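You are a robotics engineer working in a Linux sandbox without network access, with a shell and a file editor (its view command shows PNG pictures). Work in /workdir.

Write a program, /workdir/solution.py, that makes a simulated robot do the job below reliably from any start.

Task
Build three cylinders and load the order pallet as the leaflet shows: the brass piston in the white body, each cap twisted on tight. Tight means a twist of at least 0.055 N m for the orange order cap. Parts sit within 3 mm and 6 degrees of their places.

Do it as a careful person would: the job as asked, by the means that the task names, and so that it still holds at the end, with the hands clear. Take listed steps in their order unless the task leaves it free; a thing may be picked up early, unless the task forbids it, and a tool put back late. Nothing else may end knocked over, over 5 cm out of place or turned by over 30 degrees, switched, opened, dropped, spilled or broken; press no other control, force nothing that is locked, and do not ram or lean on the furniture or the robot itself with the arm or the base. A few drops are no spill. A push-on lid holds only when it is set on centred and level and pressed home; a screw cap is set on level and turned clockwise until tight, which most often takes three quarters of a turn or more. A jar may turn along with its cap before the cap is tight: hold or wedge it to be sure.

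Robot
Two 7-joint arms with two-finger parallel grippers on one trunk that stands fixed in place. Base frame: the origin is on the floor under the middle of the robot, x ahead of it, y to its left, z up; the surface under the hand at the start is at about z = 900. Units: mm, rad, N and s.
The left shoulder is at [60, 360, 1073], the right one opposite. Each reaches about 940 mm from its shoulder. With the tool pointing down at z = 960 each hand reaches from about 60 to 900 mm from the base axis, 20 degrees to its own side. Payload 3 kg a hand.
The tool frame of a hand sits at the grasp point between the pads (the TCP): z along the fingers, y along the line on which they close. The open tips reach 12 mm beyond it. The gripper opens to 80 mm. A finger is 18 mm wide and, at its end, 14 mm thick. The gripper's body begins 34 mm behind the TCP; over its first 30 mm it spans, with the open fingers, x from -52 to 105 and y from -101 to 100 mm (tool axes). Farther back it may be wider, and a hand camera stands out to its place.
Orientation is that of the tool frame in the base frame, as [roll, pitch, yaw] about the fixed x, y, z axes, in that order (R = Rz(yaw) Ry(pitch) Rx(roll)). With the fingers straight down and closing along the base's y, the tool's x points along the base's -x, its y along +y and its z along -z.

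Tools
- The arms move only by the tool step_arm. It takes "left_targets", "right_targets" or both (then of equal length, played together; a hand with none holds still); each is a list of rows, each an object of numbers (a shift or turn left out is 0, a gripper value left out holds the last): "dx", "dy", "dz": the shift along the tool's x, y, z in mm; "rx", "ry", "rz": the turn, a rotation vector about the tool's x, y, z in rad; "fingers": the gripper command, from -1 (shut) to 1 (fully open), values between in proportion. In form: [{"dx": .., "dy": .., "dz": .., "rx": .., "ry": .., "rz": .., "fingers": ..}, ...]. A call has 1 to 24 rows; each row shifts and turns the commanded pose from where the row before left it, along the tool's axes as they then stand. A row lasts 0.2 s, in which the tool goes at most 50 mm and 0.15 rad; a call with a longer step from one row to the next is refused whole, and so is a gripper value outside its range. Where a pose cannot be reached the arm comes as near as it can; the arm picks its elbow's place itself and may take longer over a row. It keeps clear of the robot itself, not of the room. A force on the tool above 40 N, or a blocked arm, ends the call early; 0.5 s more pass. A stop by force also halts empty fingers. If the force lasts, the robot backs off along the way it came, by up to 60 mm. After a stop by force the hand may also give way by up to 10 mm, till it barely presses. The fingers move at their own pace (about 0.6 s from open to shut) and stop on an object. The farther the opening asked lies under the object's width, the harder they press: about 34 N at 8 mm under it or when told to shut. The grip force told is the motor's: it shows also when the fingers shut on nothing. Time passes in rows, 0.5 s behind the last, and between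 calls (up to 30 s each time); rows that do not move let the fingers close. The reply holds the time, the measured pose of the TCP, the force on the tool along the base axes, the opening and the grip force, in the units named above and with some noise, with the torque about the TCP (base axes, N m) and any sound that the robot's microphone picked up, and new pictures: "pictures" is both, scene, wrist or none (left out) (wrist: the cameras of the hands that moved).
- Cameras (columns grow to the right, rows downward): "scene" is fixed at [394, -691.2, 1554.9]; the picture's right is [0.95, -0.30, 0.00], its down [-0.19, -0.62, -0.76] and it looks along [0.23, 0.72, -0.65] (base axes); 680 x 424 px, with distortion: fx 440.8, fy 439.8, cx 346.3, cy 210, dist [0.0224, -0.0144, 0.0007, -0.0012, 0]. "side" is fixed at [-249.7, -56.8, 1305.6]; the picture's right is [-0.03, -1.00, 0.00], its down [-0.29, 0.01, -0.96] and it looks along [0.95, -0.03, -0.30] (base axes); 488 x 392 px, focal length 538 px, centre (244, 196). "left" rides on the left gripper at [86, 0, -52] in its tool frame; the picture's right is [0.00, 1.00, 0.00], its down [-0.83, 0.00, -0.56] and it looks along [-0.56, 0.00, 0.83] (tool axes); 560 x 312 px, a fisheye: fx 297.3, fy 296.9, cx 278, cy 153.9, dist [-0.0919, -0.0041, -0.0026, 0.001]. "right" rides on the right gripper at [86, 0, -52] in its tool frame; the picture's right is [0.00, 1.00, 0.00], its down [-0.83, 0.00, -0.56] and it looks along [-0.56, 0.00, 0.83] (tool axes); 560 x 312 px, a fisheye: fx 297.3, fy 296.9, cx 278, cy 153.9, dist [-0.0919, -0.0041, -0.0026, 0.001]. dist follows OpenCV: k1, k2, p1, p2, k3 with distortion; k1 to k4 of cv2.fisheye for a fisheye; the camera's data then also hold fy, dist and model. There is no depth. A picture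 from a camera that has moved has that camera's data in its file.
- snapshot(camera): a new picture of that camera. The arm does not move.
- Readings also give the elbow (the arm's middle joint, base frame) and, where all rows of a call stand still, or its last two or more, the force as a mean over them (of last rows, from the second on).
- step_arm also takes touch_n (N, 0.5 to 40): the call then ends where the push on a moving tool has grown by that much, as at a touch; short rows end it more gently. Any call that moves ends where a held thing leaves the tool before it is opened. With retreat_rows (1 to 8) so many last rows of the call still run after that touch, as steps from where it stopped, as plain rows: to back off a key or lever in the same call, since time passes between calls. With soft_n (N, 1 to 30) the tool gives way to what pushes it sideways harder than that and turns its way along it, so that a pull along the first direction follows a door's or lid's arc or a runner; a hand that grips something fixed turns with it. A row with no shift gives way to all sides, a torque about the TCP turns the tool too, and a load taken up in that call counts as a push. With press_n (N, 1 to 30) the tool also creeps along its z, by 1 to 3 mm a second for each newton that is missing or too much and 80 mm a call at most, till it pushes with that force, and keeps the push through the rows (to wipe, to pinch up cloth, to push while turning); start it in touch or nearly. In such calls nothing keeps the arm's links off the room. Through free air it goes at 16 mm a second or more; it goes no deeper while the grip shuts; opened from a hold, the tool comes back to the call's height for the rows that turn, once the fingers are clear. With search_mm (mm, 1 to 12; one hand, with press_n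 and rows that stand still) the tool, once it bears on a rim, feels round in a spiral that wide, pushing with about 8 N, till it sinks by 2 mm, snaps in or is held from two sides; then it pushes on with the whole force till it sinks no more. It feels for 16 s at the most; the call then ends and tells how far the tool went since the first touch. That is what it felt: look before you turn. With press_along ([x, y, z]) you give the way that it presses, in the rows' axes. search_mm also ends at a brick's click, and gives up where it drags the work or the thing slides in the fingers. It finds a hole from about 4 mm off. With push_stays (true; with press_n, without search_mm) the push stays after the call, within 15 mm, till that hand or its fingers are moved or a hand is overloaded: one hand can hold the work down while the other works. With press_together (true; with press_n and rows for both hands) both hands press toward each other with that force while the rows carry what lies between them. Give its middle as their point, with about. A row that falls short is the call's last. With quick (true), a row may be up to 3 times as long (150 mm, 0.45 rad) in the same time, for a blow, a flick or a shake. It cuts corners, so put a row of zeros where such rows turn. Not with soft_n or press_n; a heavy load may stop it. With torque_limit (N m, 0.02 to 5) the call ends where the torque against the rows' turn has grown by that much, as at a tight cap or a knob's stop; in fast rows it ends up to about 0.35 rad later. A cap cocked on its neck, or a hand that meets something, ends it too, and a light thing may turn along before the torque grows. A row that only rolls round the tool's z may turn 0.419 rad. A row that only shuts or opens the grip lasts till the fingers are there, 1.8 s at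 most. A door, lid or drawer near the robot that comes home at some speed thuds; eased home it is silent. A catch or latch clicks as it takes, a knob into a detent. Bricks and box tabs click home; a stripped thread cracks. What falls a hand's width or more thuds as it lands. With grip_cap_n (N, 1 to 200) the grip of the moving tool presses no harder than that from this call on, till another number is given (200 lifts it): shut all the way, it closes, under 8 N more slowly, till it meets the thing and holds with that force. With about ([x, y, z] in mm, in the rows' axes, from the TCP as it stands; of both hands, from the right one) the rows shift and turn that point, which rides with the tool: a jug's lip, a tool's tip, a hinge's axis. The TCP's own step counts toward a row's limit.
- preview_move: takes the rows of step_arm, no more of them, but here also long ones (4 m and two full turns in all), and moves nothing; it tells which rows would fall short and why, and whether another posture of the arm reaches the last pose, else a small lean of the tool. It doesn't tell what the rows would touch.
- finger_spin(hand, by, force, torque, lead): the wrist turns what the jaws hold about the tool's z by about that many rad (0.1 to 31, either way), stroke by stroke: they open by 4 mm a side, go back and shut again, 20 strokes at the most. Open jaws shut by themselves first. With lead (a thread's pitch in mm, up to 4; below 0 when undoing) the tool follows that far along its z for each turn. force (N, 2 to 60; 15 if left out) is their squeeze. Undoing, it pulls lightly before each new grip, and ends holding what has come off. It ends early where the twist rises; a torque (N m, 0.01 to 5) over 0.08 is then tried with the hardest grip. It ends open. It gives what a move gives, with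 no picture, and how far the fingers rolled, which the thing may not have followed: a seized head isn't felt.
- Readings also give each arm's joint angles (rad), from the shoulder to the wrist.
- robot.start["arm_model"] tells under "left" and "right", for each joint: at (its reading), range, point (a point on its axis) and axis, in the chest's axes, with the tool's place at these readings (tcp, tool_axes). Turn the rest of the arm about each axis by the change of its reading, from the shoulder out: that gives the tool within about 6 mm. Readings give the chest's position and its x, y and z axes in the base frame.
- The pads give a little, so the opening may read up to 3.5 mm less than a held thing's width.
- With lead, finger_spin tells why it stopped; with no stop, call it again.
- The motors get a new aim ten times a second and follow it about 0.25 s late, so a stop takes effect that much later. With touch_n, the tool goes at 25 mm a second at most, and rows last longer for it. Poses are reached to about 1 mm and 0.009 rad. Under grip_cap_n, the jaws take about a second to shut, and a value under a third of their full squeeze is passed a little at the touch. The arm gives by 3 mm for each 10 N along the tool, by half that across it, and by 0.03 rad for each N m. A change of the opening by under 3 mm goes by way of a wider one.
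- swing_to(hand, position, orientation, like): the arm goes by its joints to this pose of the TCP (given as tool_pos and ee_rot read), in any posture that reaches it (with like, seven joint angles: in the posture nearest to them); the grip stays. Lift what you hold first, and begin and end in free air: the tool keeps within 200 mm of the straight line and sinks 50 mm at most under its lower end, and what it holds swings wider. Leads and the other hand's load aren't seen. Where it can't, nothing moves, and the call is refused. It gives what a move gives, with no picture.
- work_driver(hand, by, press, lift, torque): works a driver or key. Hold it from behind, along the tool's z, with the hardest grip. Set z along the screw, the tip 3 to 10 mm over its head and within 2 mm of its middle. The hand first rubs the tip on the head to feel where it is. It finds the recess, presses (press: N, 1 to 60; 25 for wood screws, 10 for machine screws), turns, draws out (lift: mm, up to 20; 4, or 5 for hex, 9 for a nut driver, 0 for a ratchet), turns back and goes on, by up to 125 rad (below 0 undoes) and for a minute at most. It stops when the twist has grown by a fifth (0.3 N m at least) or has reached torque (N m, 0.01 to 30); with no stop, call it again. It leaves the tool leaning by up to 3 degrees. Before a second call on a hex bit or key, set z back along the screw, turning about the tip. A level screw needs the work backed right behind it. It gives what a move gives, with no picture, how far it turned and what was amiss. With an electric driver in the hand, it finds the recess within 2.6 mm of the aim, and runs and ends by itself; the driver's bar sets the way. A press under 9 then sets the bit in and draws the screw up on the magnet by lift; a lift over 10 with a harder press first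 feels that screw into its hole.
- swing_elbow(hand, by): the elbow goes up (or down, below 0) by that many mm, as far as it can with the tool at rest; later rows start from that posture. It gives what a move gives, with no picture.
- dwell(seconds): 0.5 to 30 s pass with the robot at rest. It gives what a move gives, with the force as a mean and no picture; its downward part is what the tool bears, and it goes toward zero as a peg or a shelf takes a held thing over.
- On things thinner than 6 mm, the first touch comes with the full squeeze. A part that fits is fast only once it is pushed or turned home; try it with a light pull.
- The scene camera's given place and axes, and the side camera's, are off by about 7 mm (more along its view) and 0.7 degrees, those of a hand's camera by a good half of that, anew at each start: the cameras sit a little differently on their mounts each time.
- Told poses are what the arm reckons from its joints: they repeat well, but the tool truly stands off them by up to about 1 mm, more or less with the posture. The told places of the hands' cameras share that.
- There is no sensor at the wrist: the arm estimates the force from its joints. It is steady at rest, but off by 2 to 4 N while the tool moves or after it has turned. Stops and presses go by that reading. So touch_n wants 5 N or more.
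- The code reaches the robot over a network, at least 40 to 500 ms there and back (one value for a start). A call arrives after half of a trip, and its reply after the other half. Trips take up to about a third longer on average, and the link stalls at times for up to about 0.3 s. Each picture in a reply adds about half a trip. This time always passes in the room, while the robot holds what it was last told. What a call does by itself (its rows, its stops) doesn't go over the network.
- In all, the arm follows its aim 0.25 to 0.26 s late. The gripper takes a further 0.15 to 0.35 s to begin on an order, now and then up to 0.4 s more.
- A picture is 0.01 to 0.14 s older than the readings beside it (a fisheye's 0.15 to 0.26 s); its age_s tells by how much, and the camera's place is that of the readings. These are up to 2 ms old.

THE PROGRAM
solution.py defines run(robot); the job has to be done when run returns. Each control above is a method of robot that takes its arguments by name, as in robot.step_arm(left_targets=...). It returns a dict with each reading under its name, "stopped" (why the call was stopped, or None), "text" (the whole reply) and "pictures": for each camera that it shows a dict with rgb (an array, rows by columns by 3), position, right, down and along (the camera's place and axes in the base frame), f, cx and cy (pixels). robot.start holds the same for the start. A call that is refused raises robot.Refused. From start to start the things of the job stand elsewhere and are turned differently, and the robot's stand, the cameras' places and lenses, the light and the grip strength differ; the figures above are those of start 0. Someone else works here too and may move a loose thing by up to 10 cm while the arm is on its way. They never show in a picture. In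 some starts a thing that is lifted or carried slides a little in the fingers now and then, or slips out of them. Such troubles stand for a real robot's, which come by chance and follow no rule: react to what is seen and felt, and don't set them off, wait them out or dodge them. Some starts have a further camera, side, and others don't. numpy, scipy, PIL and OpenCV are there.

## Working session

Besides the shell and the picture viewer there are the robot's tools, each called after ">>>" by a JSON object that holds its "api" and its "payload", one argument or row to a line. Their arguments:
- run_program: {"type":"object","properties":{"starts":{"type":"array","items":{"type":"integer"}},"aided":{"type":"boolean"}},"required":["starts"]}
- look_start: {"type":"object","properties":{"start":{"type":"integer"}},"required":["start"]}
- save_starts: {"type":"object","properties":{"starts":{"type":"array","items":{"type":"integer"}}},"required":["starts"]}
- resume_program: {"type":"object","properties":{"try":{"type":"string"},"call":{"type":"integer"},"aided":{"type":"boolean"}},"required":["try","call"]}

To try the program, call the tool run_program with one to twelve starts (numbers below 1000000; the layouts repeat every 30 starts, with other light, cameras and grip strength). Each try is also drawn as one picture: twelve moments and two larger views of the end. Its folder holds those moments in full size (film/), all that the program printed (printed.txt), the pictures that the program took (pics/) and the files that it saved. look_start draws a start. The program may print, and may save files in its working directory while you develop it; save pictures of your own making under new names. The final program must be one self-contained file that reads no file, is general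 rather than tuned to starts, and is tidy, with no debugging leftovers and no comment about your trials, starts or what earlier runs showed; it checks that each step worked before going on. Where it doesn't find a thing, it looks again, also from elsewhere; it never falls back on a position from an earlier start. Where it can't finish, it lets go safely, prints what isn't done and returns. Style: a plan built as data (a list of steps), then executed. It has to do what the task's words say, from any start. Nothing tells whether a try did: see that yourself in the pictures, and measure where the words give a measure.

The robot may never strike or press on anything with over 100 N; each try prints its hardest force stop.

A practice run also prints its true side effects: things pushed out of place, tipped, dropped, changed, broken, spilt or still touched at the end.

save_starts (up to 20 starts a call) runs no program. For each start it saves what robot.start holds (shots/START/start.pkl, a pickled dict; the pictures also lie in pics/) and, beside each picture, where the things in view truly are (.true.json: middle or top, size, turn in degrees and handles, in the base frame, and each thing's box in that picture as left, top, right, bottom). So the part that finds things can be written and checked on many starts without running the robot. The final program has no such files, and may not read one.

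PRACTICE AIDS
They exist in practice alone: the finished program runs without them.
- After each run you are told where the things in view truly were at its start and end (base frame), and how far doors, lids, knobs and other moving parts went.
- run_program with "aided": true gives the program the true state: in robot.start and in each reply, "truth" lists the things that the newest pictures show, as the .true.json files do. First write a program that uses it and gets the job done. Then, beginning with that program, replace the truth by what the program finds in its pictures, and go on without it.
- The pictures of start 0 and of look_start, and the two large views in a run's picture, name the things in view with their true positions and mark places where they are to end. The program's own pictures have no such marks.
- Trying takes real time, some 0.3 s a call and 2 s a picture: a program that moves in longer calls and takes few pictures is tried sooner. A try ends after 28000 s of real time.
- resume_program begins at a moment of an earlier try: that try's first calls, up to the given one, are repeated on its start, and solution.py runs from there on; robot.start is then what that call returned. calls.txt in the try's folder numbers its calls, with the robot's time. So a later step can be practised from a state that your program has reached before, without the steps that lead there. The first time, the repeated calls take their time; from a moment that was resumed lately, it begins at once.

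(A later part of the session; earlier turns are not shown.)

```bash
cd /workdir && cat src/a_base.py src/b1_vision.py
```

```text
"""Builds three cylinders on the order pallet and loads the data carrier, as the leaflet shows.

Everything is found with the hand cameras, which are first calibrated on the pallet.  Lengths are in
mm.  The pallet's frame has its origin in the middle of the top plate, x toward the leaflet, y to the
left; a part's frame has its origin in the middle of its foot and z along its axis.
"""
import math
from collections import Counter
from dataclasses import dataclass, field, replace
from itertools import product

import cv2
import numpy as np
from scipy.ndimage import gaussian_filter1d
from scipy.optimize import least_squares
from scipy.spatial.transform import Rotation

# ---------------------------------------------------------------- geometry

UP = np.array([0.0, 0.0, 1.0])


def unit(v):
    return v / (np.linalg.norm(v, axis=-1, keepdims=True) + 1e-12)


def wrap(angle):
    return (angle + math.pi) % (2 * math.pi) - math.pi


def turn(vector):
    return cv2.Rodrigues(np.asarray(vector, float))[0]


def turn_vector(matrix):
    return Rotation.from_matrix(matrix).as_rotvec()


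def swing(a, b):
    """The shortest turn that takes direction a to direction b."""
    axis = np.cross(a, b)
    if np.linalg.norm(axis) < 1e-6:
        axis = np.cross(a, [0.6, 0.8, 0.0])
    return turn(unit(axis) * math.acos(np.clip(a @ b, -1, 1)))


def fingers_down(heading, pitch=0.0):
    """Tool axes with the camera facing along heading and the fingers swung forward by pitch."""
    return turn(UP * heading) @ turn([0, -pitch, 0]) @ np.diag([-1.0, 1.0, -1.0])


@dataclass(frozen=True, eq=False)
class Pose:
    p: np.ndarray
    R: np.ndarray = field(default_factory=lambda: np.eye(3))

    def __call__(self, points):
        return np.asarray(points, float) @ self.R.T + self.p

    def __matmul__(self, other):
        return Pose(self(other.p), self.R @ other.R)

    def local(self, points):
        return (np.asarray(points, float) - self.p) @ self.R

    def inverse(self):
        return Pose(-self.p @ self.R, self.R.T)

    def moved(self, shift):
        return Pose(self.p + shift, self.R)

    def raised(self, height):
        return self.moved(UP * height)

    def at_height(self, z):
        return self.raised(z - self.p[2])

    def turned(self, angle, about=None):
        """Turned round the vertical through a point."""
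        about, R = self.p if about is None else about, turn(UP * angle)
        return Pose(about + R @ (self.p - about), R @ self.R)

    def nudged(self, step):
        """Shifted by step[:3] and turned by step[3:], both along its own axes."""
        return self @ Pose(np.asarray(step[:3], float), turn(step[3:6]))

    @property
    def axis(self):
        return self.R[:, 2]

    @property
    def lean(self):
        return math.acos(np.clip(self.R[2, 2], -1, 1))

    @property
    def heading(self):
        return math.atan2(-self.R[0, 1], self.R[1, 1])


def flat(x, y, z, heading=0.0):
    return Pose(np.array([x, y, z], float), turn(UP * heading))


def gap(a, b):
    """Distance between two points, seen from above."""
    return math.hypot(a[0] - b[0], a[1] - b[1])


def grid(*ranges):
    return np.stack(np.meshgrid(*ranges, indexing='ij'), -1).reshape(-1, len(ranges)).astype(float)


def span(low, high, step):
    return np.linspace(low, high, max(2, math.ceil(abs(high - low) / step) + 1))


def spokes(count):
    angles = np.arange(count) * 2 * math.pi / count
    return np.stack([np.cos(angles), np.sin(angles), 0 * angles], 1)


def box_distance(points, low, high):
    """Signed distance from points to an axis-aligned box."""
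    out = np.maximum(low - points, points - high)
    return np.linalg.norm(np.maximum(out, 0), axis=-1) + np.minimum(out.max(-1), 0)


def box_hides(eye, points, low, high):
    """Which lines of sight from eye to points pass through an axis-aligned box."""
    way = points - eye + 1e-9
    a, b = (low - eye) / way, (high - eye) / way
    enter, leave = np.minimum(a, b).max(-1), np.maximum(a, b).min(-1)
    return (enter < leave) & (enter < 1) & (leave > 0)


def cylinder_hides(eye, points, radius, bottom, top):
    """Which lines of sight from eye to points pass through a cylinder round the z axis."""
    way = points - eye + 1e-9
    a, b = (bottom - eye[2]) / way[:, 2], (top - eye[2]) / way[:, 2]
    enter, leave = np.maximum(np.minimum(a, b), 0), np.minimum(np.maximum(a, b), 1)
    nearest = np.clip(-(way[:, :2] @ eye[:2]) / (way[:, :2] ** 2).sum(1), enter, leave)
    return (enter < leave) & (np.linalg.norm(eye[:2] + nearest[:, None] * way[:, :2], axis=1) < radius)

# ---------------------------------------------------------------- pictures

# hue and its tolerance in degrees, least and most saturation
COLOURS = {
    'red': (1, 10, 0.40, 9), 'orange': (20, 9, 0.55, 9), 'brass': (45, 14, 0.27, 0.80),
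    'yellow': (46, 11, 0.64, 9), 'beige': (39, 16, 0.18, 0.62),
    'green': (137, 40, 0.25, 9), 'blue': (-139, 28, 0.42, 9),
}
CHROMA = np.array([[1, -0.5, -0.5], [0, 0.866, -0.866]], np.float32)


def ramp(x, width):
    return np.clip(0.5 + x / width, 0, 1)


def white_balance(rgb):
    """Channel gains that make most of a picture grey."""
    pixels = rgb[::4, ::4].reshape(-1, 3).astype(np.float32)
    pixels = pixels[(pixels.min(1) > 25) & (pixels.max(1) < 250)]
    if len(pixels) < 100:
        return np.ones(3, np.float32)
    return 1 / np.median(pixels / pixels.mean(1, keepdims=True), axis=0)


class View:
    """A picture, its camera, and the things known to block its sight."""

    def __init__(self, picture, balance=None):
        self.lens = {key: picture.get(key) for key in ('f', 'fy', 'cx', 'cy', 'dist', 'model')}
        self.rgb = picture['rgb'].astype(np.float32) * (white_balance(picture['rgb']) if balance is None else balance)
        u, _, v = np.linalg.svd(np.array([picture['right'], picture['down'], picture['along']], float).T)
        self.told = self.camera = Pose(np.array(picture['position'], float), u @ v)
        self.blockers, self.layers = [], {}

    def project(self, points, camera=None):
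        q, lens = (camera or self.camera).local(points), self.lens
        r = np.hypot(q[..., 0], q[..., 1]) + 1e-9
        if lens['model'] == 'fisheye':
            angle, k = np.minimum(np.arctan2(r, q[..., 2]), 1.5), lens['dist']
            a2 = angle * angle
            scale = angle * (1 + a2 * (k[0] + a2 * (k[1] + a2 * (k[2] + a2 * k[3])))) / r
        else:
            scale = 1 / np.maximum(q[..., 2], r / 3)
            if lens['dist'] is not None:
                a2 = np.minimum((r * scale) ** 2, 1)
                scale = scale * (1 + a2 * (lens['dist'][0] + a2 * lens['dist'][1]))
        return np.stack([lens['f'] * scale * q[..., 0] + lens['cx'],
                         (lens['fy'] or lens['f']) * scale * q[..., 1] + lens['cy']], -1)

    def shows(self, pixels, border=5):
        height, width = self.rgb.shape[:2]
        x, y = pixels[..., 0], pixels[..., 1]
        inside = (x > border) & (x < width - border) & (y > border) & (y < height - border)
        if self.lens['model'] == 'fisheye':
            inside &= np.hypot(x - self.lens['cx'], y - self.lens['cy']) < 0.92 * self.lens['f']
        return inside

    def sees(self, points, blockers=()):
        seen = self.shows(self.project(points))
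        for blocker in (*self.blockers, *blockers):
            seen &= ~blocker.hides(self.camera.p, points)
        return seen

    def at(self, image, points):
        """What an image of this view holds at these points of the room."""
        return sample(image, self.project(points)[None])[0]

    def level(self, pose, point, z):
        """The pose moved along the line of sight to one of its points, until that is at height z."""
        point = pose(point)
        way = point - self.camera.p
        return pose.moved(way * (z - point[2]) / way[2])

    def layer(self, tone, linear=False):
        """How much each pixel has this tone; a linear layer keeps blurred edges in their true place."""
        if (tone, linear) not in self.layers:
            self.layers[tone, linear] = self.make_layer(tone, linear).astype(np.float32)
        return self.layers[tone, linear]

    def make_layer(self, tone, linear):
        if tone not in COLOURS:
            grey, sign = self.rgb.mean(2), -1 if tone == 'dark' else 1
            return sign * (grey if linear else 2.5 * np.log(cv2.GaussianBlur(grey, (0, 0), 0.6) + 12))
        hue, tolerance, least, most = COLOURS[tone]
        along = np.array([math.cos(math.radians(hue)), math.sin(math.radians(hue))], np.float32)
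        if linear:
            return self.rgb @ (along @ CHROMA)
        smooth = cv2.GaussianBlur(self.rgb, (0, 0), 0.7)
        chroma = smooth @ CHROMA.T
        strength, aside = chroma @ along, np.abs(chroma @ [-along[1], along[0]])
        saturation = strength / (smooth.mean(2) + 4)
        return (ramp(tolerance - np.degrees(np.arctan2(aside, strength)), 0.6 * tolerance)
                * ramp(saturation - least, 0.6 * least) * ramp(most - saturation, 0.15))


def sample(image, pixels):
    shape = pixels.shape[:-1]
    rows = pixels.reshape(shape[0], -1, 2).astype(np.float32)
    values = cv2.remap(image, rows, None, cv2.INTER_LINEAR, borderMode=cv2.BORDER_REPLICATE)
    return values.reshape(shape + image.shape[2:])


# ---------------------------------------------------------------- shapes

def facing(points, tangents, outward, eye):
    """Edge points with tangents so directed that the edge's own tone lies on one side in every picture."""
    side = np.sign((np.cross(tangents, outward) * (points - eye)).sum(1))
    return points, tangents * side[:, None]


def ring(x, y, z, radius, count):
    """A level circle as points, tangents and outward directions; a radius below 0 turns it inside out."""
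    out = spokes(count)
    return [x, y, z] + abs(radius) * out, np.cross(UP, out), math.copysign(1, radius) * out


def line(a, b, outward, step):
    count = max(3, round(math.dist(a, b) / step))
    points = np.linspace(a, b, 2 * count + 1)[1::2]
    return points, np.tile(unit(np.subtract(b, a)), (count, 1)), np.tile(np.asarray(outward, float), (count, 1))


def rectangle(x0, x1, y0, y1, z, step, corner=1.5):
    return [line([x0, y0 + corner, z], [x0, y1 - corner, z], [-1, 0, 0], step),
            line([x1, y0 + corner, z], [x1, y1 - corner, z], [1, 0, 0], step),
            line([x0 + corner, y0, z], [x1 - corner, y0, z], [0, -1, 0], step),
            line([x0 + corner, y1, z], [x1 - corner, y1, z], [0, 1, 0], step)]


def joined(pieces):
    return [np.vstack(arrays) for arrays in zip(*pieces)]


class Drawing:
    """Fixed edges by tone, the boxes that block sight, and points of the surface."""

    def __init__(self, strokes, boxes, cloud):
        self.strokes = {tone: joined(pieces) for tone, pieces in strokes.items()}
        self.boxes, self.cloud = np.array(boxes, float), cloud

    def edges(self, eye):
        return [(tone, *facing(*stroke, eye)) for tone, stroke in self.strokes.items()]

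    def hides(self, eye, points):
        hidden = np.zeros(len(points), bool)
        for low, high in self.boxes:
            hidden |= box_hides(eye, points, low, high)
        return hidden


class Lathe:
    """A stack of bevelled cylinders (radius, bottom, top) of one tone, with rings (radius, height) on top."""

    def __init__(self, tone, stack, rings=(), bevel=0.2):
        self.tone, self.stack, self.rings, self.bevel = tone, stack, rings, bevel
        self.radius, self.height = max(c[0] for c in stack), stack[-1][2]
        self.cloud = np.vstack([spokes(max(6, round(1.5 * r))) * r + UP * z for radius, bottom, top in stack
                                for r in span(radius, 0, 7) for z in ((bottom, top) if r == radius else (top,))])

    def hides(self, eye, points, margin=1.0, skip=None):
        hidden = np.zeros(len(points), bool)
        for index, (radius, bottom, top) in enumerate(self.stack):
            if index != skip:
                hidden |= cylinder_hides(eye, points, radius + margin, bottom - margin, top + margin)
        return hidden

    def silhouette(self, eye):
        pieces = []
        for index, (radius, bottom, top) in enumerate(self.stack):
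            own = []
            for z, up in ((bottom + self.bevel, -1), (top - self.bevel, 1)):
                points, tangents, out = ring(0, 0, z, radius, int(12 + 1.8 * radius))
                keep = ((out * (eye - points)).sum(1) > 0) != (up * (eye[2] - z) > 0)
                own.append((points[keep], tangents[keep], out[keep] + up * UP))
            distance = math.hypot(eye[0], eye[1])
            for side in (-1, 1) if distance > 1.5 * radius else ():
                angle = math.atan2(eye[1], eye[0]) + side * math.acos(radius / distance)
                out = np.array([math.cos(angle), math.sin(angle), 0])
                own.append(line(radius * out + UP * bottom, radius * out + UP * top, out, 2.5))
            points, tangents, out = joined(own)
            free = ~self.hides(eye, eye + 2 * (points - eye), 0.6, skip=index)
            pieces.append((points[free], tangents[free], out[free]))
        return joined(pieces)

    def edges(self, eye):
        found = [(self.tone, *facing(*self.silhouette(eye), eye))]
        if self.rings and eye[2] > self.height + 0.25 * math.hypot(eye[0], eye[1]):
            circles = joined([ring(0, 0, z, r, int(8 + 1.4 * abs(r))) for r, z in self.rings])
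            found.append(('light', *facing(*circles, eye)))
        return found


@dataclass(eq=False)
class Thing:
    shape: object
    pose: Pose
    name: str = ''
    score: float = 0.0

    def hides(self, eye, points):
        return self.shape.hides(self.pose.local(eye), self.pose.local(points))

    @property
    def cloud(self):
        return self.pose(self.shape.cloud)

    @property
    def fallen(self):
        return self.pose.lean > 0.5

    @property
    def middle(self):
        return self.pose(UP * self.shape.height / 2)


# ---------------------------------------------------------------- fitting shapes to pictures

def visible_edges(shape, pose, view, blockers):
    """The edges that this view should show, in the shape's frame, and their share of all edges."""
    edges, total = [], 0
    for tone, points, tangents in shape.edges(pose.local(view.camera.p)):
        seen = view.sees(pose(points), blockers)
        total += len(points)
        if seen.any():
            edges.append((tone, points[seen], tangents[seen]))
    return edges, sum(len(edge[1]) for edge in edges) / max(total, 1)


def pixels_and_normals(view, points, tangents):
    pixels = view.project(points)
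    along = unit(view.project(points + 0.2 * tangents) - pixels)
    return pixels, np.stack([-along[..., 1], along[..., 0]], -1)


def contrast(shape, pose, shifts, views, blockers=(), reach=1.6):
    """How well the views show the shape's edges, from -1 to 1, for each shift of the pose."""
    total, count = np.zeros(len(shifts)), 0
    for view in views:
        for tone, points, tangents in visible_edges(shape, pose, view, blockers)[0]:
            pixels, normals = pixels_and_normals(view, pose(points) + shifts[:, None], tangents @ pose.R.T)
            layer = view.layer(tone)
            step = sample(layer, pixels - reach * normals) - sample(layer, pixels + reach * normals)
            total += (np.tanh(2 * step) * view.shows(pixels)).sum(1)
            count += len(points)
    return total / max(count, 20)


def search(shape, poses, radius, step, views, blockers=(), reach=1.6):
    """The best of these poses, each shifted sideways by up to radius, with its contrast."""
    offsets = np.arange(-(radius // step), radius // step + 1) * step
    shifts, best = grid(offsets, offsets, [0]), (-1.0, poses[0])
    for pose in poses:
        scores = contrast(shape, pose, shifts, views, blockers, reach)
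        if scores.max() > best[0]:
            best = scores.max(), pose.moved(shifts[scores.argmax()])
    return best


def find_edges(shape, pose, view, blockers, reach):
    """Looks across each expected edge: the points found, their pixels and normals, and how many were sought."""
    steps, found, sought = np.arange(-reach - 2, reach + 2.1, 0.5), [], 0
    for tone, points, tangents in visible_edges(shape, pose, view, blockers)[0]:
        pixels, normals = pixels_and_normals(view, pose(points), tangents @ pose.R.T)
        across = pixels[:, None] + steps[:, None] * normals[:, None]
        slope = -2 * gaussian_filter1d(sample(view.layer(tone, True), across), 1.4, axis=1, order=1)
        slope /= sample(view.layer('light', True), across).mean(1, keepdims=True) + 20
        if tone == 'white':  # its shaded side may be darker than what lies behind it
            slope = np.abs(slope)
        rows, peak = np.arange(len(points)), 4 + slope[:, 4:-4].argmax(1)
        before, at, after = (slope[rows, peak + k] for k in (-1, 0, 1))
        offset = steps[peak] + 0.25 * (before - after) / np.minimum(before - 2 * at + after, -1e-6)
        good = (at > 0.025) & (at >= before) & (at >= after)
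        if tone in COLOURS:
            good &= sample(view.layer(tone), pixels + (offset[:, None] - 2) * normals) > 0.3
        found.append((points[good], (pixels + offset[:, None] * normals)[good], normals[good]))
        sought += len(points)
    return (*(joined(found) if found else (np.zeros((0, 3)), np.zeros((0, 2)), np.zeros((0, 2)))), sought)


def misses(view, pose, marks, camera=None):
    points, pixels, normals, _ = marks
    return ((view.project(pose(points), camera) - pixels) * normals).sum(1)


def solve(errors, x, spread, scale):
    """Robust least squares on pixel errors; each unknown is drawn toward 0 within its spread."""
    free = spread > 0

    def residuals(y):
        full = np.zeros(len(x))
        full[free] = y * spread[free]
        e = errors(full)
        return np.concatenate([np.sign(e) * scale * np.sqrt(np.log1p((e / scale) ** 2)), y])

    result = np.zeros(len(x))
    result[free] = least_squares(residuals, x[free] / spread[free], max_nfev=12, xtol=1e-3).x * spread[free]
    return result


def refine(shape, pose, spread, views, blockers=(), reaches=(4, 2.5, 2), frame=None):
    """The pose that fits the edges best, and the share of the edges that lie where it puts them.

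    spread tells how far the pose may be off along and about the axes of frame.
    """
    frame, x = frame or pose, np.zeros(6)
    offset = frame.inverse() @ pose
    for reach in reaches:
        marks = [find_edges(shape, frame.nudged(x) @ offset, view, blockers, reach) for view in views]

        def errors(y):
            tried = frame.nudged(y) @ offset
            return np.concatenate([misses(view, tried, m) for view, m in zip(views, marks)])

        x = solve(errors, x, np.asarray(spread, float), reach / 3)
    return frame.nudged(x) @ offset, (np.abs(errors(x)) < 1.1).sum() / max(sum(m[3] for m in marks), 20)


def track(shape, pose, spread, others, radius, view, blockers=(), frame=None):
    """Refines a pose; if it fits badly, also the best of some other poses, each shifted by up to radius."""
    fits = [refine(shape, pose, spread, [view], blockers, (6, 3, 2), frame)]
    if fits[0][1] < 0.7:
        _, pose = search(shape, others, radius, 1, [view], blockers, 2.5)
        fits.append(refine(shape, pose, spread, [view], blockers, (4, 3, 2), frame))
    return fits[-1] if fits[-1][1] > fits[0][1] + 0.08 else fits[0]
```

```bash
cd /workdir && cat src/b2_things.py src/c_reach.py src/d_find.py src/e_arm.py
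```

```text
# ---------------------------------------------------------------- the things of the job

PALLET_HEIGHT, POCKET_DEPTH, POCKET_RADIUS = 41.0, 6.5, 20.5
TRAY_FLOOR, TRAY_RIM = 3.9, 8.5
POCKETS = {'green': (32.9, 57.35), 'white': (32.9, -57.35), 'blue': (-32.9, -57.35), 'carrier': (-32.9, 57.35)}

PALLET = Drawing(
    {'dark': [ring(x, y, 0, POCKET_RADIUS, 36) for x, y in POCKETS.values()] + [ring(0, 0, 0, 2.4, 8)],
     'green': rectangle(30.1, 50.05, -22, 22, 0, 3),
     'light': rectangle(-51.4, -38.4, -28.1, 24.05, 0, 3)},
    [[[-56, -84, -PALLET_HEIGHT], [56, 84, -0.3]], [[-62, -89, -PALLET_HEIGHT], [62, 89, -12]]],
    np.vstack([grid(span(-55, 55, 5), span(-83, 83, 5), [0]),
               grid([-61, 61], span(-88, 88, 5), [-12, -26]), grid(span(-61, 61, 5), [-88, 88], [-12, -26])]))


class Tray(Drawing):
    def __init__(self, tone, depth, width):
        x, y = self.half = np.array([depth, width]) / 2
        rim = np.vstack([grid([-x, 3 - x, x - 3, x], span(-y, y, 3), [TRAY_RIM]),
                         grid(span(-x, x, 3), [-y, 3 - y, y - 3, y], [TRAY_RIM])])
        super().__init__({tone: rectangle(-x, x, -y, y, TRAY_RIM, 6, corner=10)}, [], rim)


class Easel(Drawing):
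    """The leaflet on its stand, taken as a solid wedge.  Its frame lies in the middle of the sheet's foot."""
    LEAN, DEPTH, HALF, HEIGHT = 138.0, 193.0, 210.0, 265.0

    def __init__(self):
        y, slope = self.HALF, np.array([self.LEAN, 0, self.HEIGHT])
        rows = [np.vstack([grid([-3], span(-y, y, 10), [0]), grid(span(0, (1 - t) * self.DEPTH, 9), [-y, y], [0])])
                + t * slope for t in span(0, 1, 0.03)]
        sides = [line([0, side, 0], [0, side, 0] + slope / 2, [0, side, 0], 7) for side in (-y, y)]
        super().__init__({'light': [line([0, -y, 1], [0, y, 1], [-1, 0, -1], 10), *sides]},
                         [[[-3, -y - 3, -5], [self.DEPTH + 5, y + 3, 14]]], np.vstack(rows))

    def hides(self, eye, points):
        shear = np.array([[1, 0, 0], [0, 1, 0], [-self.LEAN / self.HEIGHT, 0, 1]])
        high = np.array([6, self.HALF + 3, self.HEIGHT + 3])
        return super().hides(eye, points) | box_hides(eye @ shear, points @ shear, [-6, -high[1], 0], high)


EASEL = Easel()
PARTS_TRAY, BODY_TRAY = Tray('light', 156, 200), Tray('beige', 156, 124)
KEY_SET = Drawing(
    {'red': [line([-18, -50, 0], [-18, 50, 0], [-1, 0, -1], 5), line([18, -50, 28], [18, 50, 28], [1, 0, 1], 5),
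             *(line([-18, y, 0], [-18, y, 28], [0, y, 0], 4) for y in (-52.5, 52.5))]},
    [[[-20, -55, -2], [20, 55, 30]]], grid(span(-18, 18, 4), span(-52.5, 52.5, 4), [28]))


@dataclass(frozen=True, eq=False)
class Kind:
    shape: Lathe
    holds: tuple  # heights of the finger tips over the foot when it is gripped, the best first
    width: float  # width at those heights
    entered: float  # how far the foot is under the rim of its place once it is surely in
    sink: float  # and how far once it is seated

    @property
    def lying_hold(self):
        """Where along its axis it is gripped once it has fallen over."""
        return self.holds[0] + 1 if self.width < self.shape.radius else self.shape.height / 2

    def fits(self, opening):
        """Whether the shut fingers stand as they do on this part; their pads give a little."""
        return self.width - 3.5 < opening < self.width + 0.7


def body(tone, height, bore):
    rings = [(-17.1, height), (12.3, height - 0.55), (-bore, height - 0.55)]
    shape = Lathe(tone, [(19.8, 0, height)], rings + [(19.8, height)] * (tone == 'white'), 0.15)
    return Kind(shape, (height - 11,), 39.6, 4, POCKET_DEPTH)


def piston(tone, radius, sink):
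    return Kind(Lathe(tone, [(radius, 0, 4), (3.7, 4, 21)], bevel=0.55), (14,), 7.4, 5, sink)


KINDS = {
    'blue body': body('blue', 25, 10.65),
    'white body': body('white', 22, 8.75),
    'green body': body('green', 25, 10.65),
    'data carrier': Kind(Lathe('yellow', [(20, 0, 18)], bevel=0.6), (10,), 40, 4, POCKET_DEPTH),
    'brass piston': piston('brass', 7.9, 19.5),
    'red piston': piston('red', 9.8, 22.5),
    'spring': Kind(Lathe('dark', [(7.25, 0, 14)]), (7.5, 10), 14.5, 3, 17),
    'cap': Kind(Lathe('orange', [(14.5, 0, 4.2), (19.9, 4.2, 8.3)]), (5.2, 6.1), 39.8, 1.5, 4.2),
}

# ---------------------------------------------------------------- what an arm can reach, and what it would hit

FINGER_TIP, FINGER_HALF = 11.9, 9.0
CAMERA_PLACE, CAMERA_AXIS = np.array([86.0, 0.0, -52.0]), unit(np.array([-0.56, 0.0, 0.83]))
UPPER_ARM, FOREARM, WRIST_OFFSET, WRIST_BEHIND = 326.6, 392.8, 88.0, 207.0
FOREARM_BEND, ARM_RADIUS = 0.212, 62.0
SHORTEST_REACH, LONGEST_REACH = 190.0, 714.0
WRIST_ROOM, CAMERA_ROOM = 212.0, 135.0  # from the other shoulder
ROLL_RANGE, LEAST_BEND = (-3.42, 1.85), 0.3
HAND_BOXES = np.array([
    [[-22, -104, -150], [22, 104, -34]],
    [[-54, -19, -86], [-22, 19, -46]],
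    [[72, -14, -85], [107, 14, -46]],
    [[22, -9, -105], [80, 9, -68]],
    [[-90, -70, -170], [60, 70, -112]],
], float)


def finger_boxes(opening, sweep=0.0):
    """Both fingers as boxes in the tool frame, the tips first, with the way that each sweeps as it shuts."""
    half, boxes = opening / 2, []
    for width, thick, top, bottom in ((FINGER_HALF, 15, -8, FINGER_TIP), (10, 22, -16, -8), (11, 28, -34, -16)):
        boxes.append([[-width, half - sweep, top], [width, half + thick, bottom]])
        boxes.append([[-width, -half - thick, top], [width, sweep - half, bottom]])
    return np.array(boxes, float)


class Reach:
    """An arm with its elbow up, in the plane through shoulder and wrist."""

    def __init__(self, shoulder):
        self.shoulder = np.asarray(shoulder, float)
        self.side = math.copysign(1, self.shoulder[1])
        self.snags = []  # poses that have led to trouble

    def posture(self, tool):
        """Elbow, wrist, the point behind the hand, the wrist's bend and the hand's roll."""
        behind = tool.p - WRIST_BEHIND * tool.axis
        forearm = unit(behind - self.shoulder)
        for _ in range(3):
            ahead = unit(forearm - tool.axis * (forearm @ tool.axis))
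            wrist = behind - WRIST_OFFSET * ahead
            length = np.linalg.norm(wrist - self.shoulder)
            along = (wrist - self.shoulder) / length
            above = unit(UP - along * along[2])
            foot = min(UPPER_ARM, (UPPER_ARM ** 2 - FOREARM ** 2 + length ** 2) / (2 * length))
            rise = math.sqrt(max(0, UPPER_ARM ** 2 - foot ** 2))
            dip = math.atan2(rise, length - foot) + FOREARM_BEND
            forearm = along * math.cos(dip) - above * math.sin(dip)
        roll = self.side * math.atan2(-ahead @ tool.R[:, 1], -ahead @ tool.R[:, 0])
        middle = sum(ROLL_RANGE) / 2
        bend = math.copysign(math.acos(np.clip(forearm @ tool.axis, -1, 1)), ahead @ along)
        return self.shoulder + along * foot + above * rise, wrist, behind, bend, middle + wrap(roll - middle)

    def strain(self, tool):
        """0 for an easy pose, about 1 near the arm's limits, more where it has had trouble, inf beyond its limits."""
        _, wrist, behind, bend, roll = self.posture(tool)
        length, other = math.dist(wrist, self.shoulder), self.shoulder * [1, -1, 1]
        spare = min(roll - ROLL_RANGE[0], ROLL_RANGE[1] - roll, bend - LEAST_BEND)
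        slack = min(length - SHORTEST_REACH, LONGEST_REACH - length, math.dist(wrist, other) - WRIST_ROOM,
                    math.dist(behind, other) - WRIST_ROOM, math.dist(tool(CAMERA_PLACE), other) - CAMERA_ROOM)
        if slack < 0 or spare < 0:
            return math.inf
        snags = sum(gap(snag.p, tool.p) < 20 and np.linalg.norm(snag.R - tool.R) < 0.5 for snag in self.snags)
        return max(0, 1 - slack / 24) + max(0, 1 - spare / 0.35) + 3 * snags

    def bones(self, tool):
        """Points along the middle of wrist and forearm."""
        elbow, wrist, behind, _, _ = self.posture(tool)
        return np.vstack([np.linspace(behind, wrist, 3), np.linspace(wrist, elbow, 9)[1:]])

    def heading(self, tool):
        """The tool's heading, counted the way round that the wrist can roll."""
        out = tool.p - self.shoulder
        guess = math.atan2(out[1], out[0]) + self.side * self.posture(tool)[4]
        return guess + wrap(tool.heading - guess)

    def between(self, a, b, step=42.0, angle=0.14):
        """Poses from a (left out) to b, no farther apart than step and angle."""
        first, last = self.heading(a), self.heading(b)
        start, end = turn(-UP * first) @ a.R, turn(-UP * last) @ b.R
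        tilt = turn_vector(start.T @ end)
        count = math.ceil(max(np.linalg.norm(b.p - a.p) / step,
                              (abs(last - first) + np.linalg.norm(tilt)) / angle, 1e-6))
        return [Pose(a.p + t * (b.p - a.p), turn(UP * (first + t * (last - first))) @ start @ turn(t * tilt))
                for t in np.arange(1, count + 1) / count]

    def clearance(self, tool, opening, cloud, table, sweep=0.0):
        """The least distance from fingers, hand and forearm to a cloud of points and to the table."""
        local = tool.local(cloud[np.linalg.norm(cloud - tool.p, axis=1) < 230])
        boxes = np.vstack([finger_boxes(opening, sweep), HAND_BOXES])
        lowest = tool.p[2] + (boxes * tool.R[2]).min(1).sum(1)
        least = min(lowest[2:].min() - table, 8 * (lowest[:2].min() - table), 40)
        if len(local):
            least = min(least, box_distance(local[:, None], boxes[:, 0], boxes[:, 1]).min())
        tall = cloud[cloud[:, 2] > table + 90]
        if len(tall):
            least = min(least, np.linalg.norm(tall[:, None] - self.bones(tool), axis=2).min() - ARM_RADIUS)
        return least

# ---------------------------------------------------------------- finding things

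def peaks(image, smooth, apart, least, most):
    """Rows and columns of the highest local maxima."""
    image = cv2.GaussianBlur(image, (0, 0), smooth)
    top = (image >= cv2.dilate(image, np.ones((apart, apart), np.uint8))) & (image > least)
    rows, columns = np.nonzero(top)
    order = np.argsort(-image[rows, columns])[:most]
    return list(zip(rows[order], columns[order]))


def plane(frame, xs, ys, z=0.0):
    return frame(grid(xs, ys, [z])).reshape(len(xs), len(ys), 3)


def pallet_guesses(views, top):
    """Poses of the pallet, the likeliest first, from patches that may be its green label."""
    guesses, label = [], np.array([40.0, 0, 0])
    for view in views:
        points = plane(flat(0, 0, top), np.arange(100, 1100, 3), np.arange(-800, 800, 3))
        pixels = view.project(points)
        green = sample(view.layer('green'), pixels) * view.shows(pixels)
        for row, column in peaks(green, 3, 13, 0.35, 8):
            poses = [Pose(points[row, column] - turn(UP * a) @ label, turn(UP * a))
                     for a in np.radians(np.arange(0, 360, 10))]
            _, pose = search(PALLET, poses, 3, 3, [view], reach=3.5)
            poses = [pose.turned(a, pose(label)) for a in np.radians([-4, -2, 0, 2, 4])]
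            guesses.append(search(PALLET, poses, 3, 1, [view], reach=2))
    return sorted(guesses, key=lambda guess: -guess[0])


def locate(shape, expected, views, blockers):
    """A large thing that stands near expected, sought first close by and then farther round, or None."""
    for radius, angle, least in ((6, 0.03, 0.6), (57, 0.12, 0.3)):
        poses = [expected.turned(a) for a in span(-angle, angle, 0.03)]
        _, pose = search(shape, poses, radius, 3, views, blockers, 2.5)
        _, pose = search(shape, [pose.turned(a) for a in span(-0.02, 0.02, 0.01)], 4, 1, views, blockers)
        pose, share = refine(shape, pose, [2, 2, 0, 0, 0, 0.02], views, blockers, (2.5, 2))
        if share > least:
            return Thing(shape, pose, score=share)
    return None


def salience(view, tone):
    """Where in the picture a part of this tone may be."""
    if tone in COLOURS:
        return view.layer(tone)
    size = 15 if tone == 'dark' else 11
    return cv2.morphologyEx(view.layer(tone), cv2.MORPH_TOPHAT, np.ones((size, size), np.uint8))


def resting(shape, point, axis):
    """The pose of a part that has its middle over point, its axis along axis, and rests at point's height."""
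    R = swing(UP, axis)
    lowest = min(z * axis[2] - r * math.hypot(*axis[:2]) for r, *ends in shape.stack for z in ends)
    return Pose(np.array([*(point - axis * shape.height / 2)[:2], point[2] - lowest]), R)


def droop(shape):
    """How far the axis of a lying part dips toward its narrow top."""
    (wide, _, shoulder), (narrow, _, top) = shape.stack[0], shape.stack[-1]
    return math.atan2(max(0, wide - narrow), top - shoulder)


def fallen_axes(shape):
    """The directions that the axis of a part may have once it has fallen over."""
    lying = list(spokes(12) * math.cos(droop(shape)) - UP * math.sin(droop(shape)))
    return [-UP] if shape.stack[0][0] < shape.radius else lying


def coil_evidence(body, view):
    """How surely a view shows a spring in a body's bore, from 0 to 1: it greys a coloured bore, darkens a white one."""
    out, coil = spokes(36), body.pose(UP * 21)
    if body.shape.tone in COLOURS:
        colours = view.at(view.rgb, coil + 6.4 * out)
        return ramp(0.59 - np.ptp(colours, axis=1).mean() / colours.max(1).mean(), 0.3)
    rim = view.at(view.rgb, body.pose(UP * body.shape.height) + 11 * out)
    return ramp(0.19 - view.at(view.rgb, coil + 5.8 * out).mean() / np.median(rim), 0.15)

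# ---------------------------------------------------------------- driving an arm

class Setback(Exception):
    """Something did not go as planned; the step may be tried again."""


class Gone(Setback):
    """A part is not where it was thought to be."""

    def __init__(self, part):
        super().__init__(f'the {part.name} is not where it was seen')
        self.part = part


class Fingers:
    """The fingers as something that blocks the hand camera's sight."""

    def __init__(self, tool, opening):
        self.tool, self.boxes = tool, finger_boxes(opening) + [[-0.7], [0.7]]

    def hides(self, eye, points):
        eye, points = self.tool.local(eye), self.tool.local(points)
        return np.any([box_hides(eye, points, low, high) for low, high in self.boxes], axis=0)


class Arm:
    """One arm.  Its poses are in the common frame, which differs from the told one by a small shift."""

    def __init__(self, robot, name):
        self.robot, self.name, self.reply = robot, name, robot.start
        chest = Pose(np.array(robot.start['chest position'], float), np.array(robot.start['chest axes'], float).T)
        self.reach = Reach(chest(robot.start['arm_model'][name]['point'][0]))
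        self.shift, self.mount = np.zeros(3), np.zeros(6)
        self.balance = white_balance(robot.start['pictures'][name]['rgb'])
        self.aim, self.doubt = self.tool, 1.0
        self.home = Pose(self.reach.shoulder + [340, 40 * self.reach.side, 150], fingers_down(0))
        self.parked_wide = False

    def read(self, key):
        return np.array(self.reply[f'{self.name}_{key}'], float)

    @property
    def tool(self):
        return Pose(self.read('tool_pos') - self.shift, Rotation.from_euler('xyz', self.read('ee_rot')).as_matrix())

    @property
    def opening(self):
        return float(self.read('gripper_width'))

    def shift_frame(self, shift):
        self.shift, self.aim = self.shift + shift, self.aim.moved(-shift)

    def view(self, picture):
        view = View(picture, self.balance)
        view.told = view.told.moved(-self.shift)
        view.camera, view.tool = view.told.nudged(self.mount), self.tool
        view.blockers.append(Fingers(self.tool, self.opening))
        return view

    def rows(self, rows, **options):
        try:
            self.reply = self.robot.step_arm(**{f'{self.name}_targets': rows}, **options)
        except self.robot.Refused as refusal:
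            raise Setback(str(refusal))
        return self.reply['stopped'] or ('out of reach' if 'out of reach' in self.reply['text'] else None)

    def follow(self, poses, opening=None, look=False, **options):
        """Goes through these poses, one a row; tells why it stopped short, if it did."""
        rows, start = [], self.aim
        for before, pose in zip([start, *poses], poses):
            step = before.inverse() @ pose
            rows.append(dict(zip(('dx', 'dy', 'dz', 'rx', 'ry', 'rz'), map(float, (*step.p, *turn_vector(step.R))))))
        rows += [{} for _ in range(1 if look or not rows else 0)]
        if opening is not None:
            rows[0]['fingers'] = float(np.clip(opening / 40 - 1, -1, 1))
        for first in range(0, len(rows), 24):
            pictures = 'wrist' if look and first + 24 >= len(rows) else 'none'
            stopped = self.rows(rows[first:first + 24], pictures=pictures, **options)
            if stopped:
                break
        if stopped or 'press_n' in options:
            self.aim, self.doubt = self.tool, 2.0
        elif poses:
            self.reckon(poses[-1], np.linalg.norm(poses[-1].p - start.p))
        return stopped

    def reckon(self, aim, way):
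        """Keeps track of the commanded pose, which is never told: the readings scatter round it."""
        self.aim = aim
        if way > 3 and np.linalg.norm(self.read('contact_force')) < 7:
            error = aim.inverse() @ self.tool
            self.doubt += (way / 250) ** 2 + (50 if np.linalg.norm(error.p) > 2 else 0)
            gain = self.doubt / (self.doubt + 1)
            self.doubt = self.doubt * (1 - gain) + 0.02
            self.aim = aim.nudged(gain * np.concatenate([error.p, turn_vector(error.R)]))

    def go(self, goal, step=42.0, **options):
        return self.follow(self.reach.between(self.aim, goal, step), **options)

    def move(self, goal, **options):
        stopped = self.go(goal, **options)
        if stopped:
            raise Setback(stopped)

    def feel_down(self, goal, step=4.0, look=False):
        """Lines up over goal and goes down to it unless it meets something; tells how far above goal it ended."""
        tip = [0, 0, 2 * FINGER_TIP]
        self.aim = self.aim.moved(self.tool(tip) - self.aim(tip))
        above = goal.at_height(self.aim.p[2])
        self.follow(self.reach.between(self.aim, above) + self.reach.between(above, goal, step), look=look, touch_n=6)
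        return self.tool.p[2] - goal.p[2]

    def press(self, force, poses=None, **options):
        """Bears down with this force, standing still or going through poses."""
        poses = [self.aim] * 5 if poses is None else poses
        return self.follow(poses, press_n=force, press_along=(-self.aim.R[2]).tolist(), **options)

    def twist(self, angle, force):
        """Bears down and turns clockwise round the finger tips; returns the twist that this took, in N m.

        The torque reading has a large offset, so the twist is told by how far it falls once the hand rests.
        """
        about = self.aim([0, 0, FINGER_TIP])
        stopped = self.press(force, [self.aim.turned(-a, about) for a in span(0, angle, 0.11)[1:]])
        if stopped:
            raise Setback(stopped)
        turning = self.read('ft_torque')[2]
        self.reply = self.robot.dwell(seconds=1.5)
        return turning - self.read('ft_torque')[2]

    def grip(self, opening):
        self.follow([], opening=opening)
        return self.opening

    def look(self):
        """The picture of the last call, or a new one."""
        pictures = self.reply.get('pictures') or {}
        if self.name not in pictures or self.reply.get('looked'):
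            pictures = self.robot.snapshot(camera=self.name)['pictures']
        self.reply = {**self.reply, 'looked': True}
        return self.view(pictures[self.name])
```

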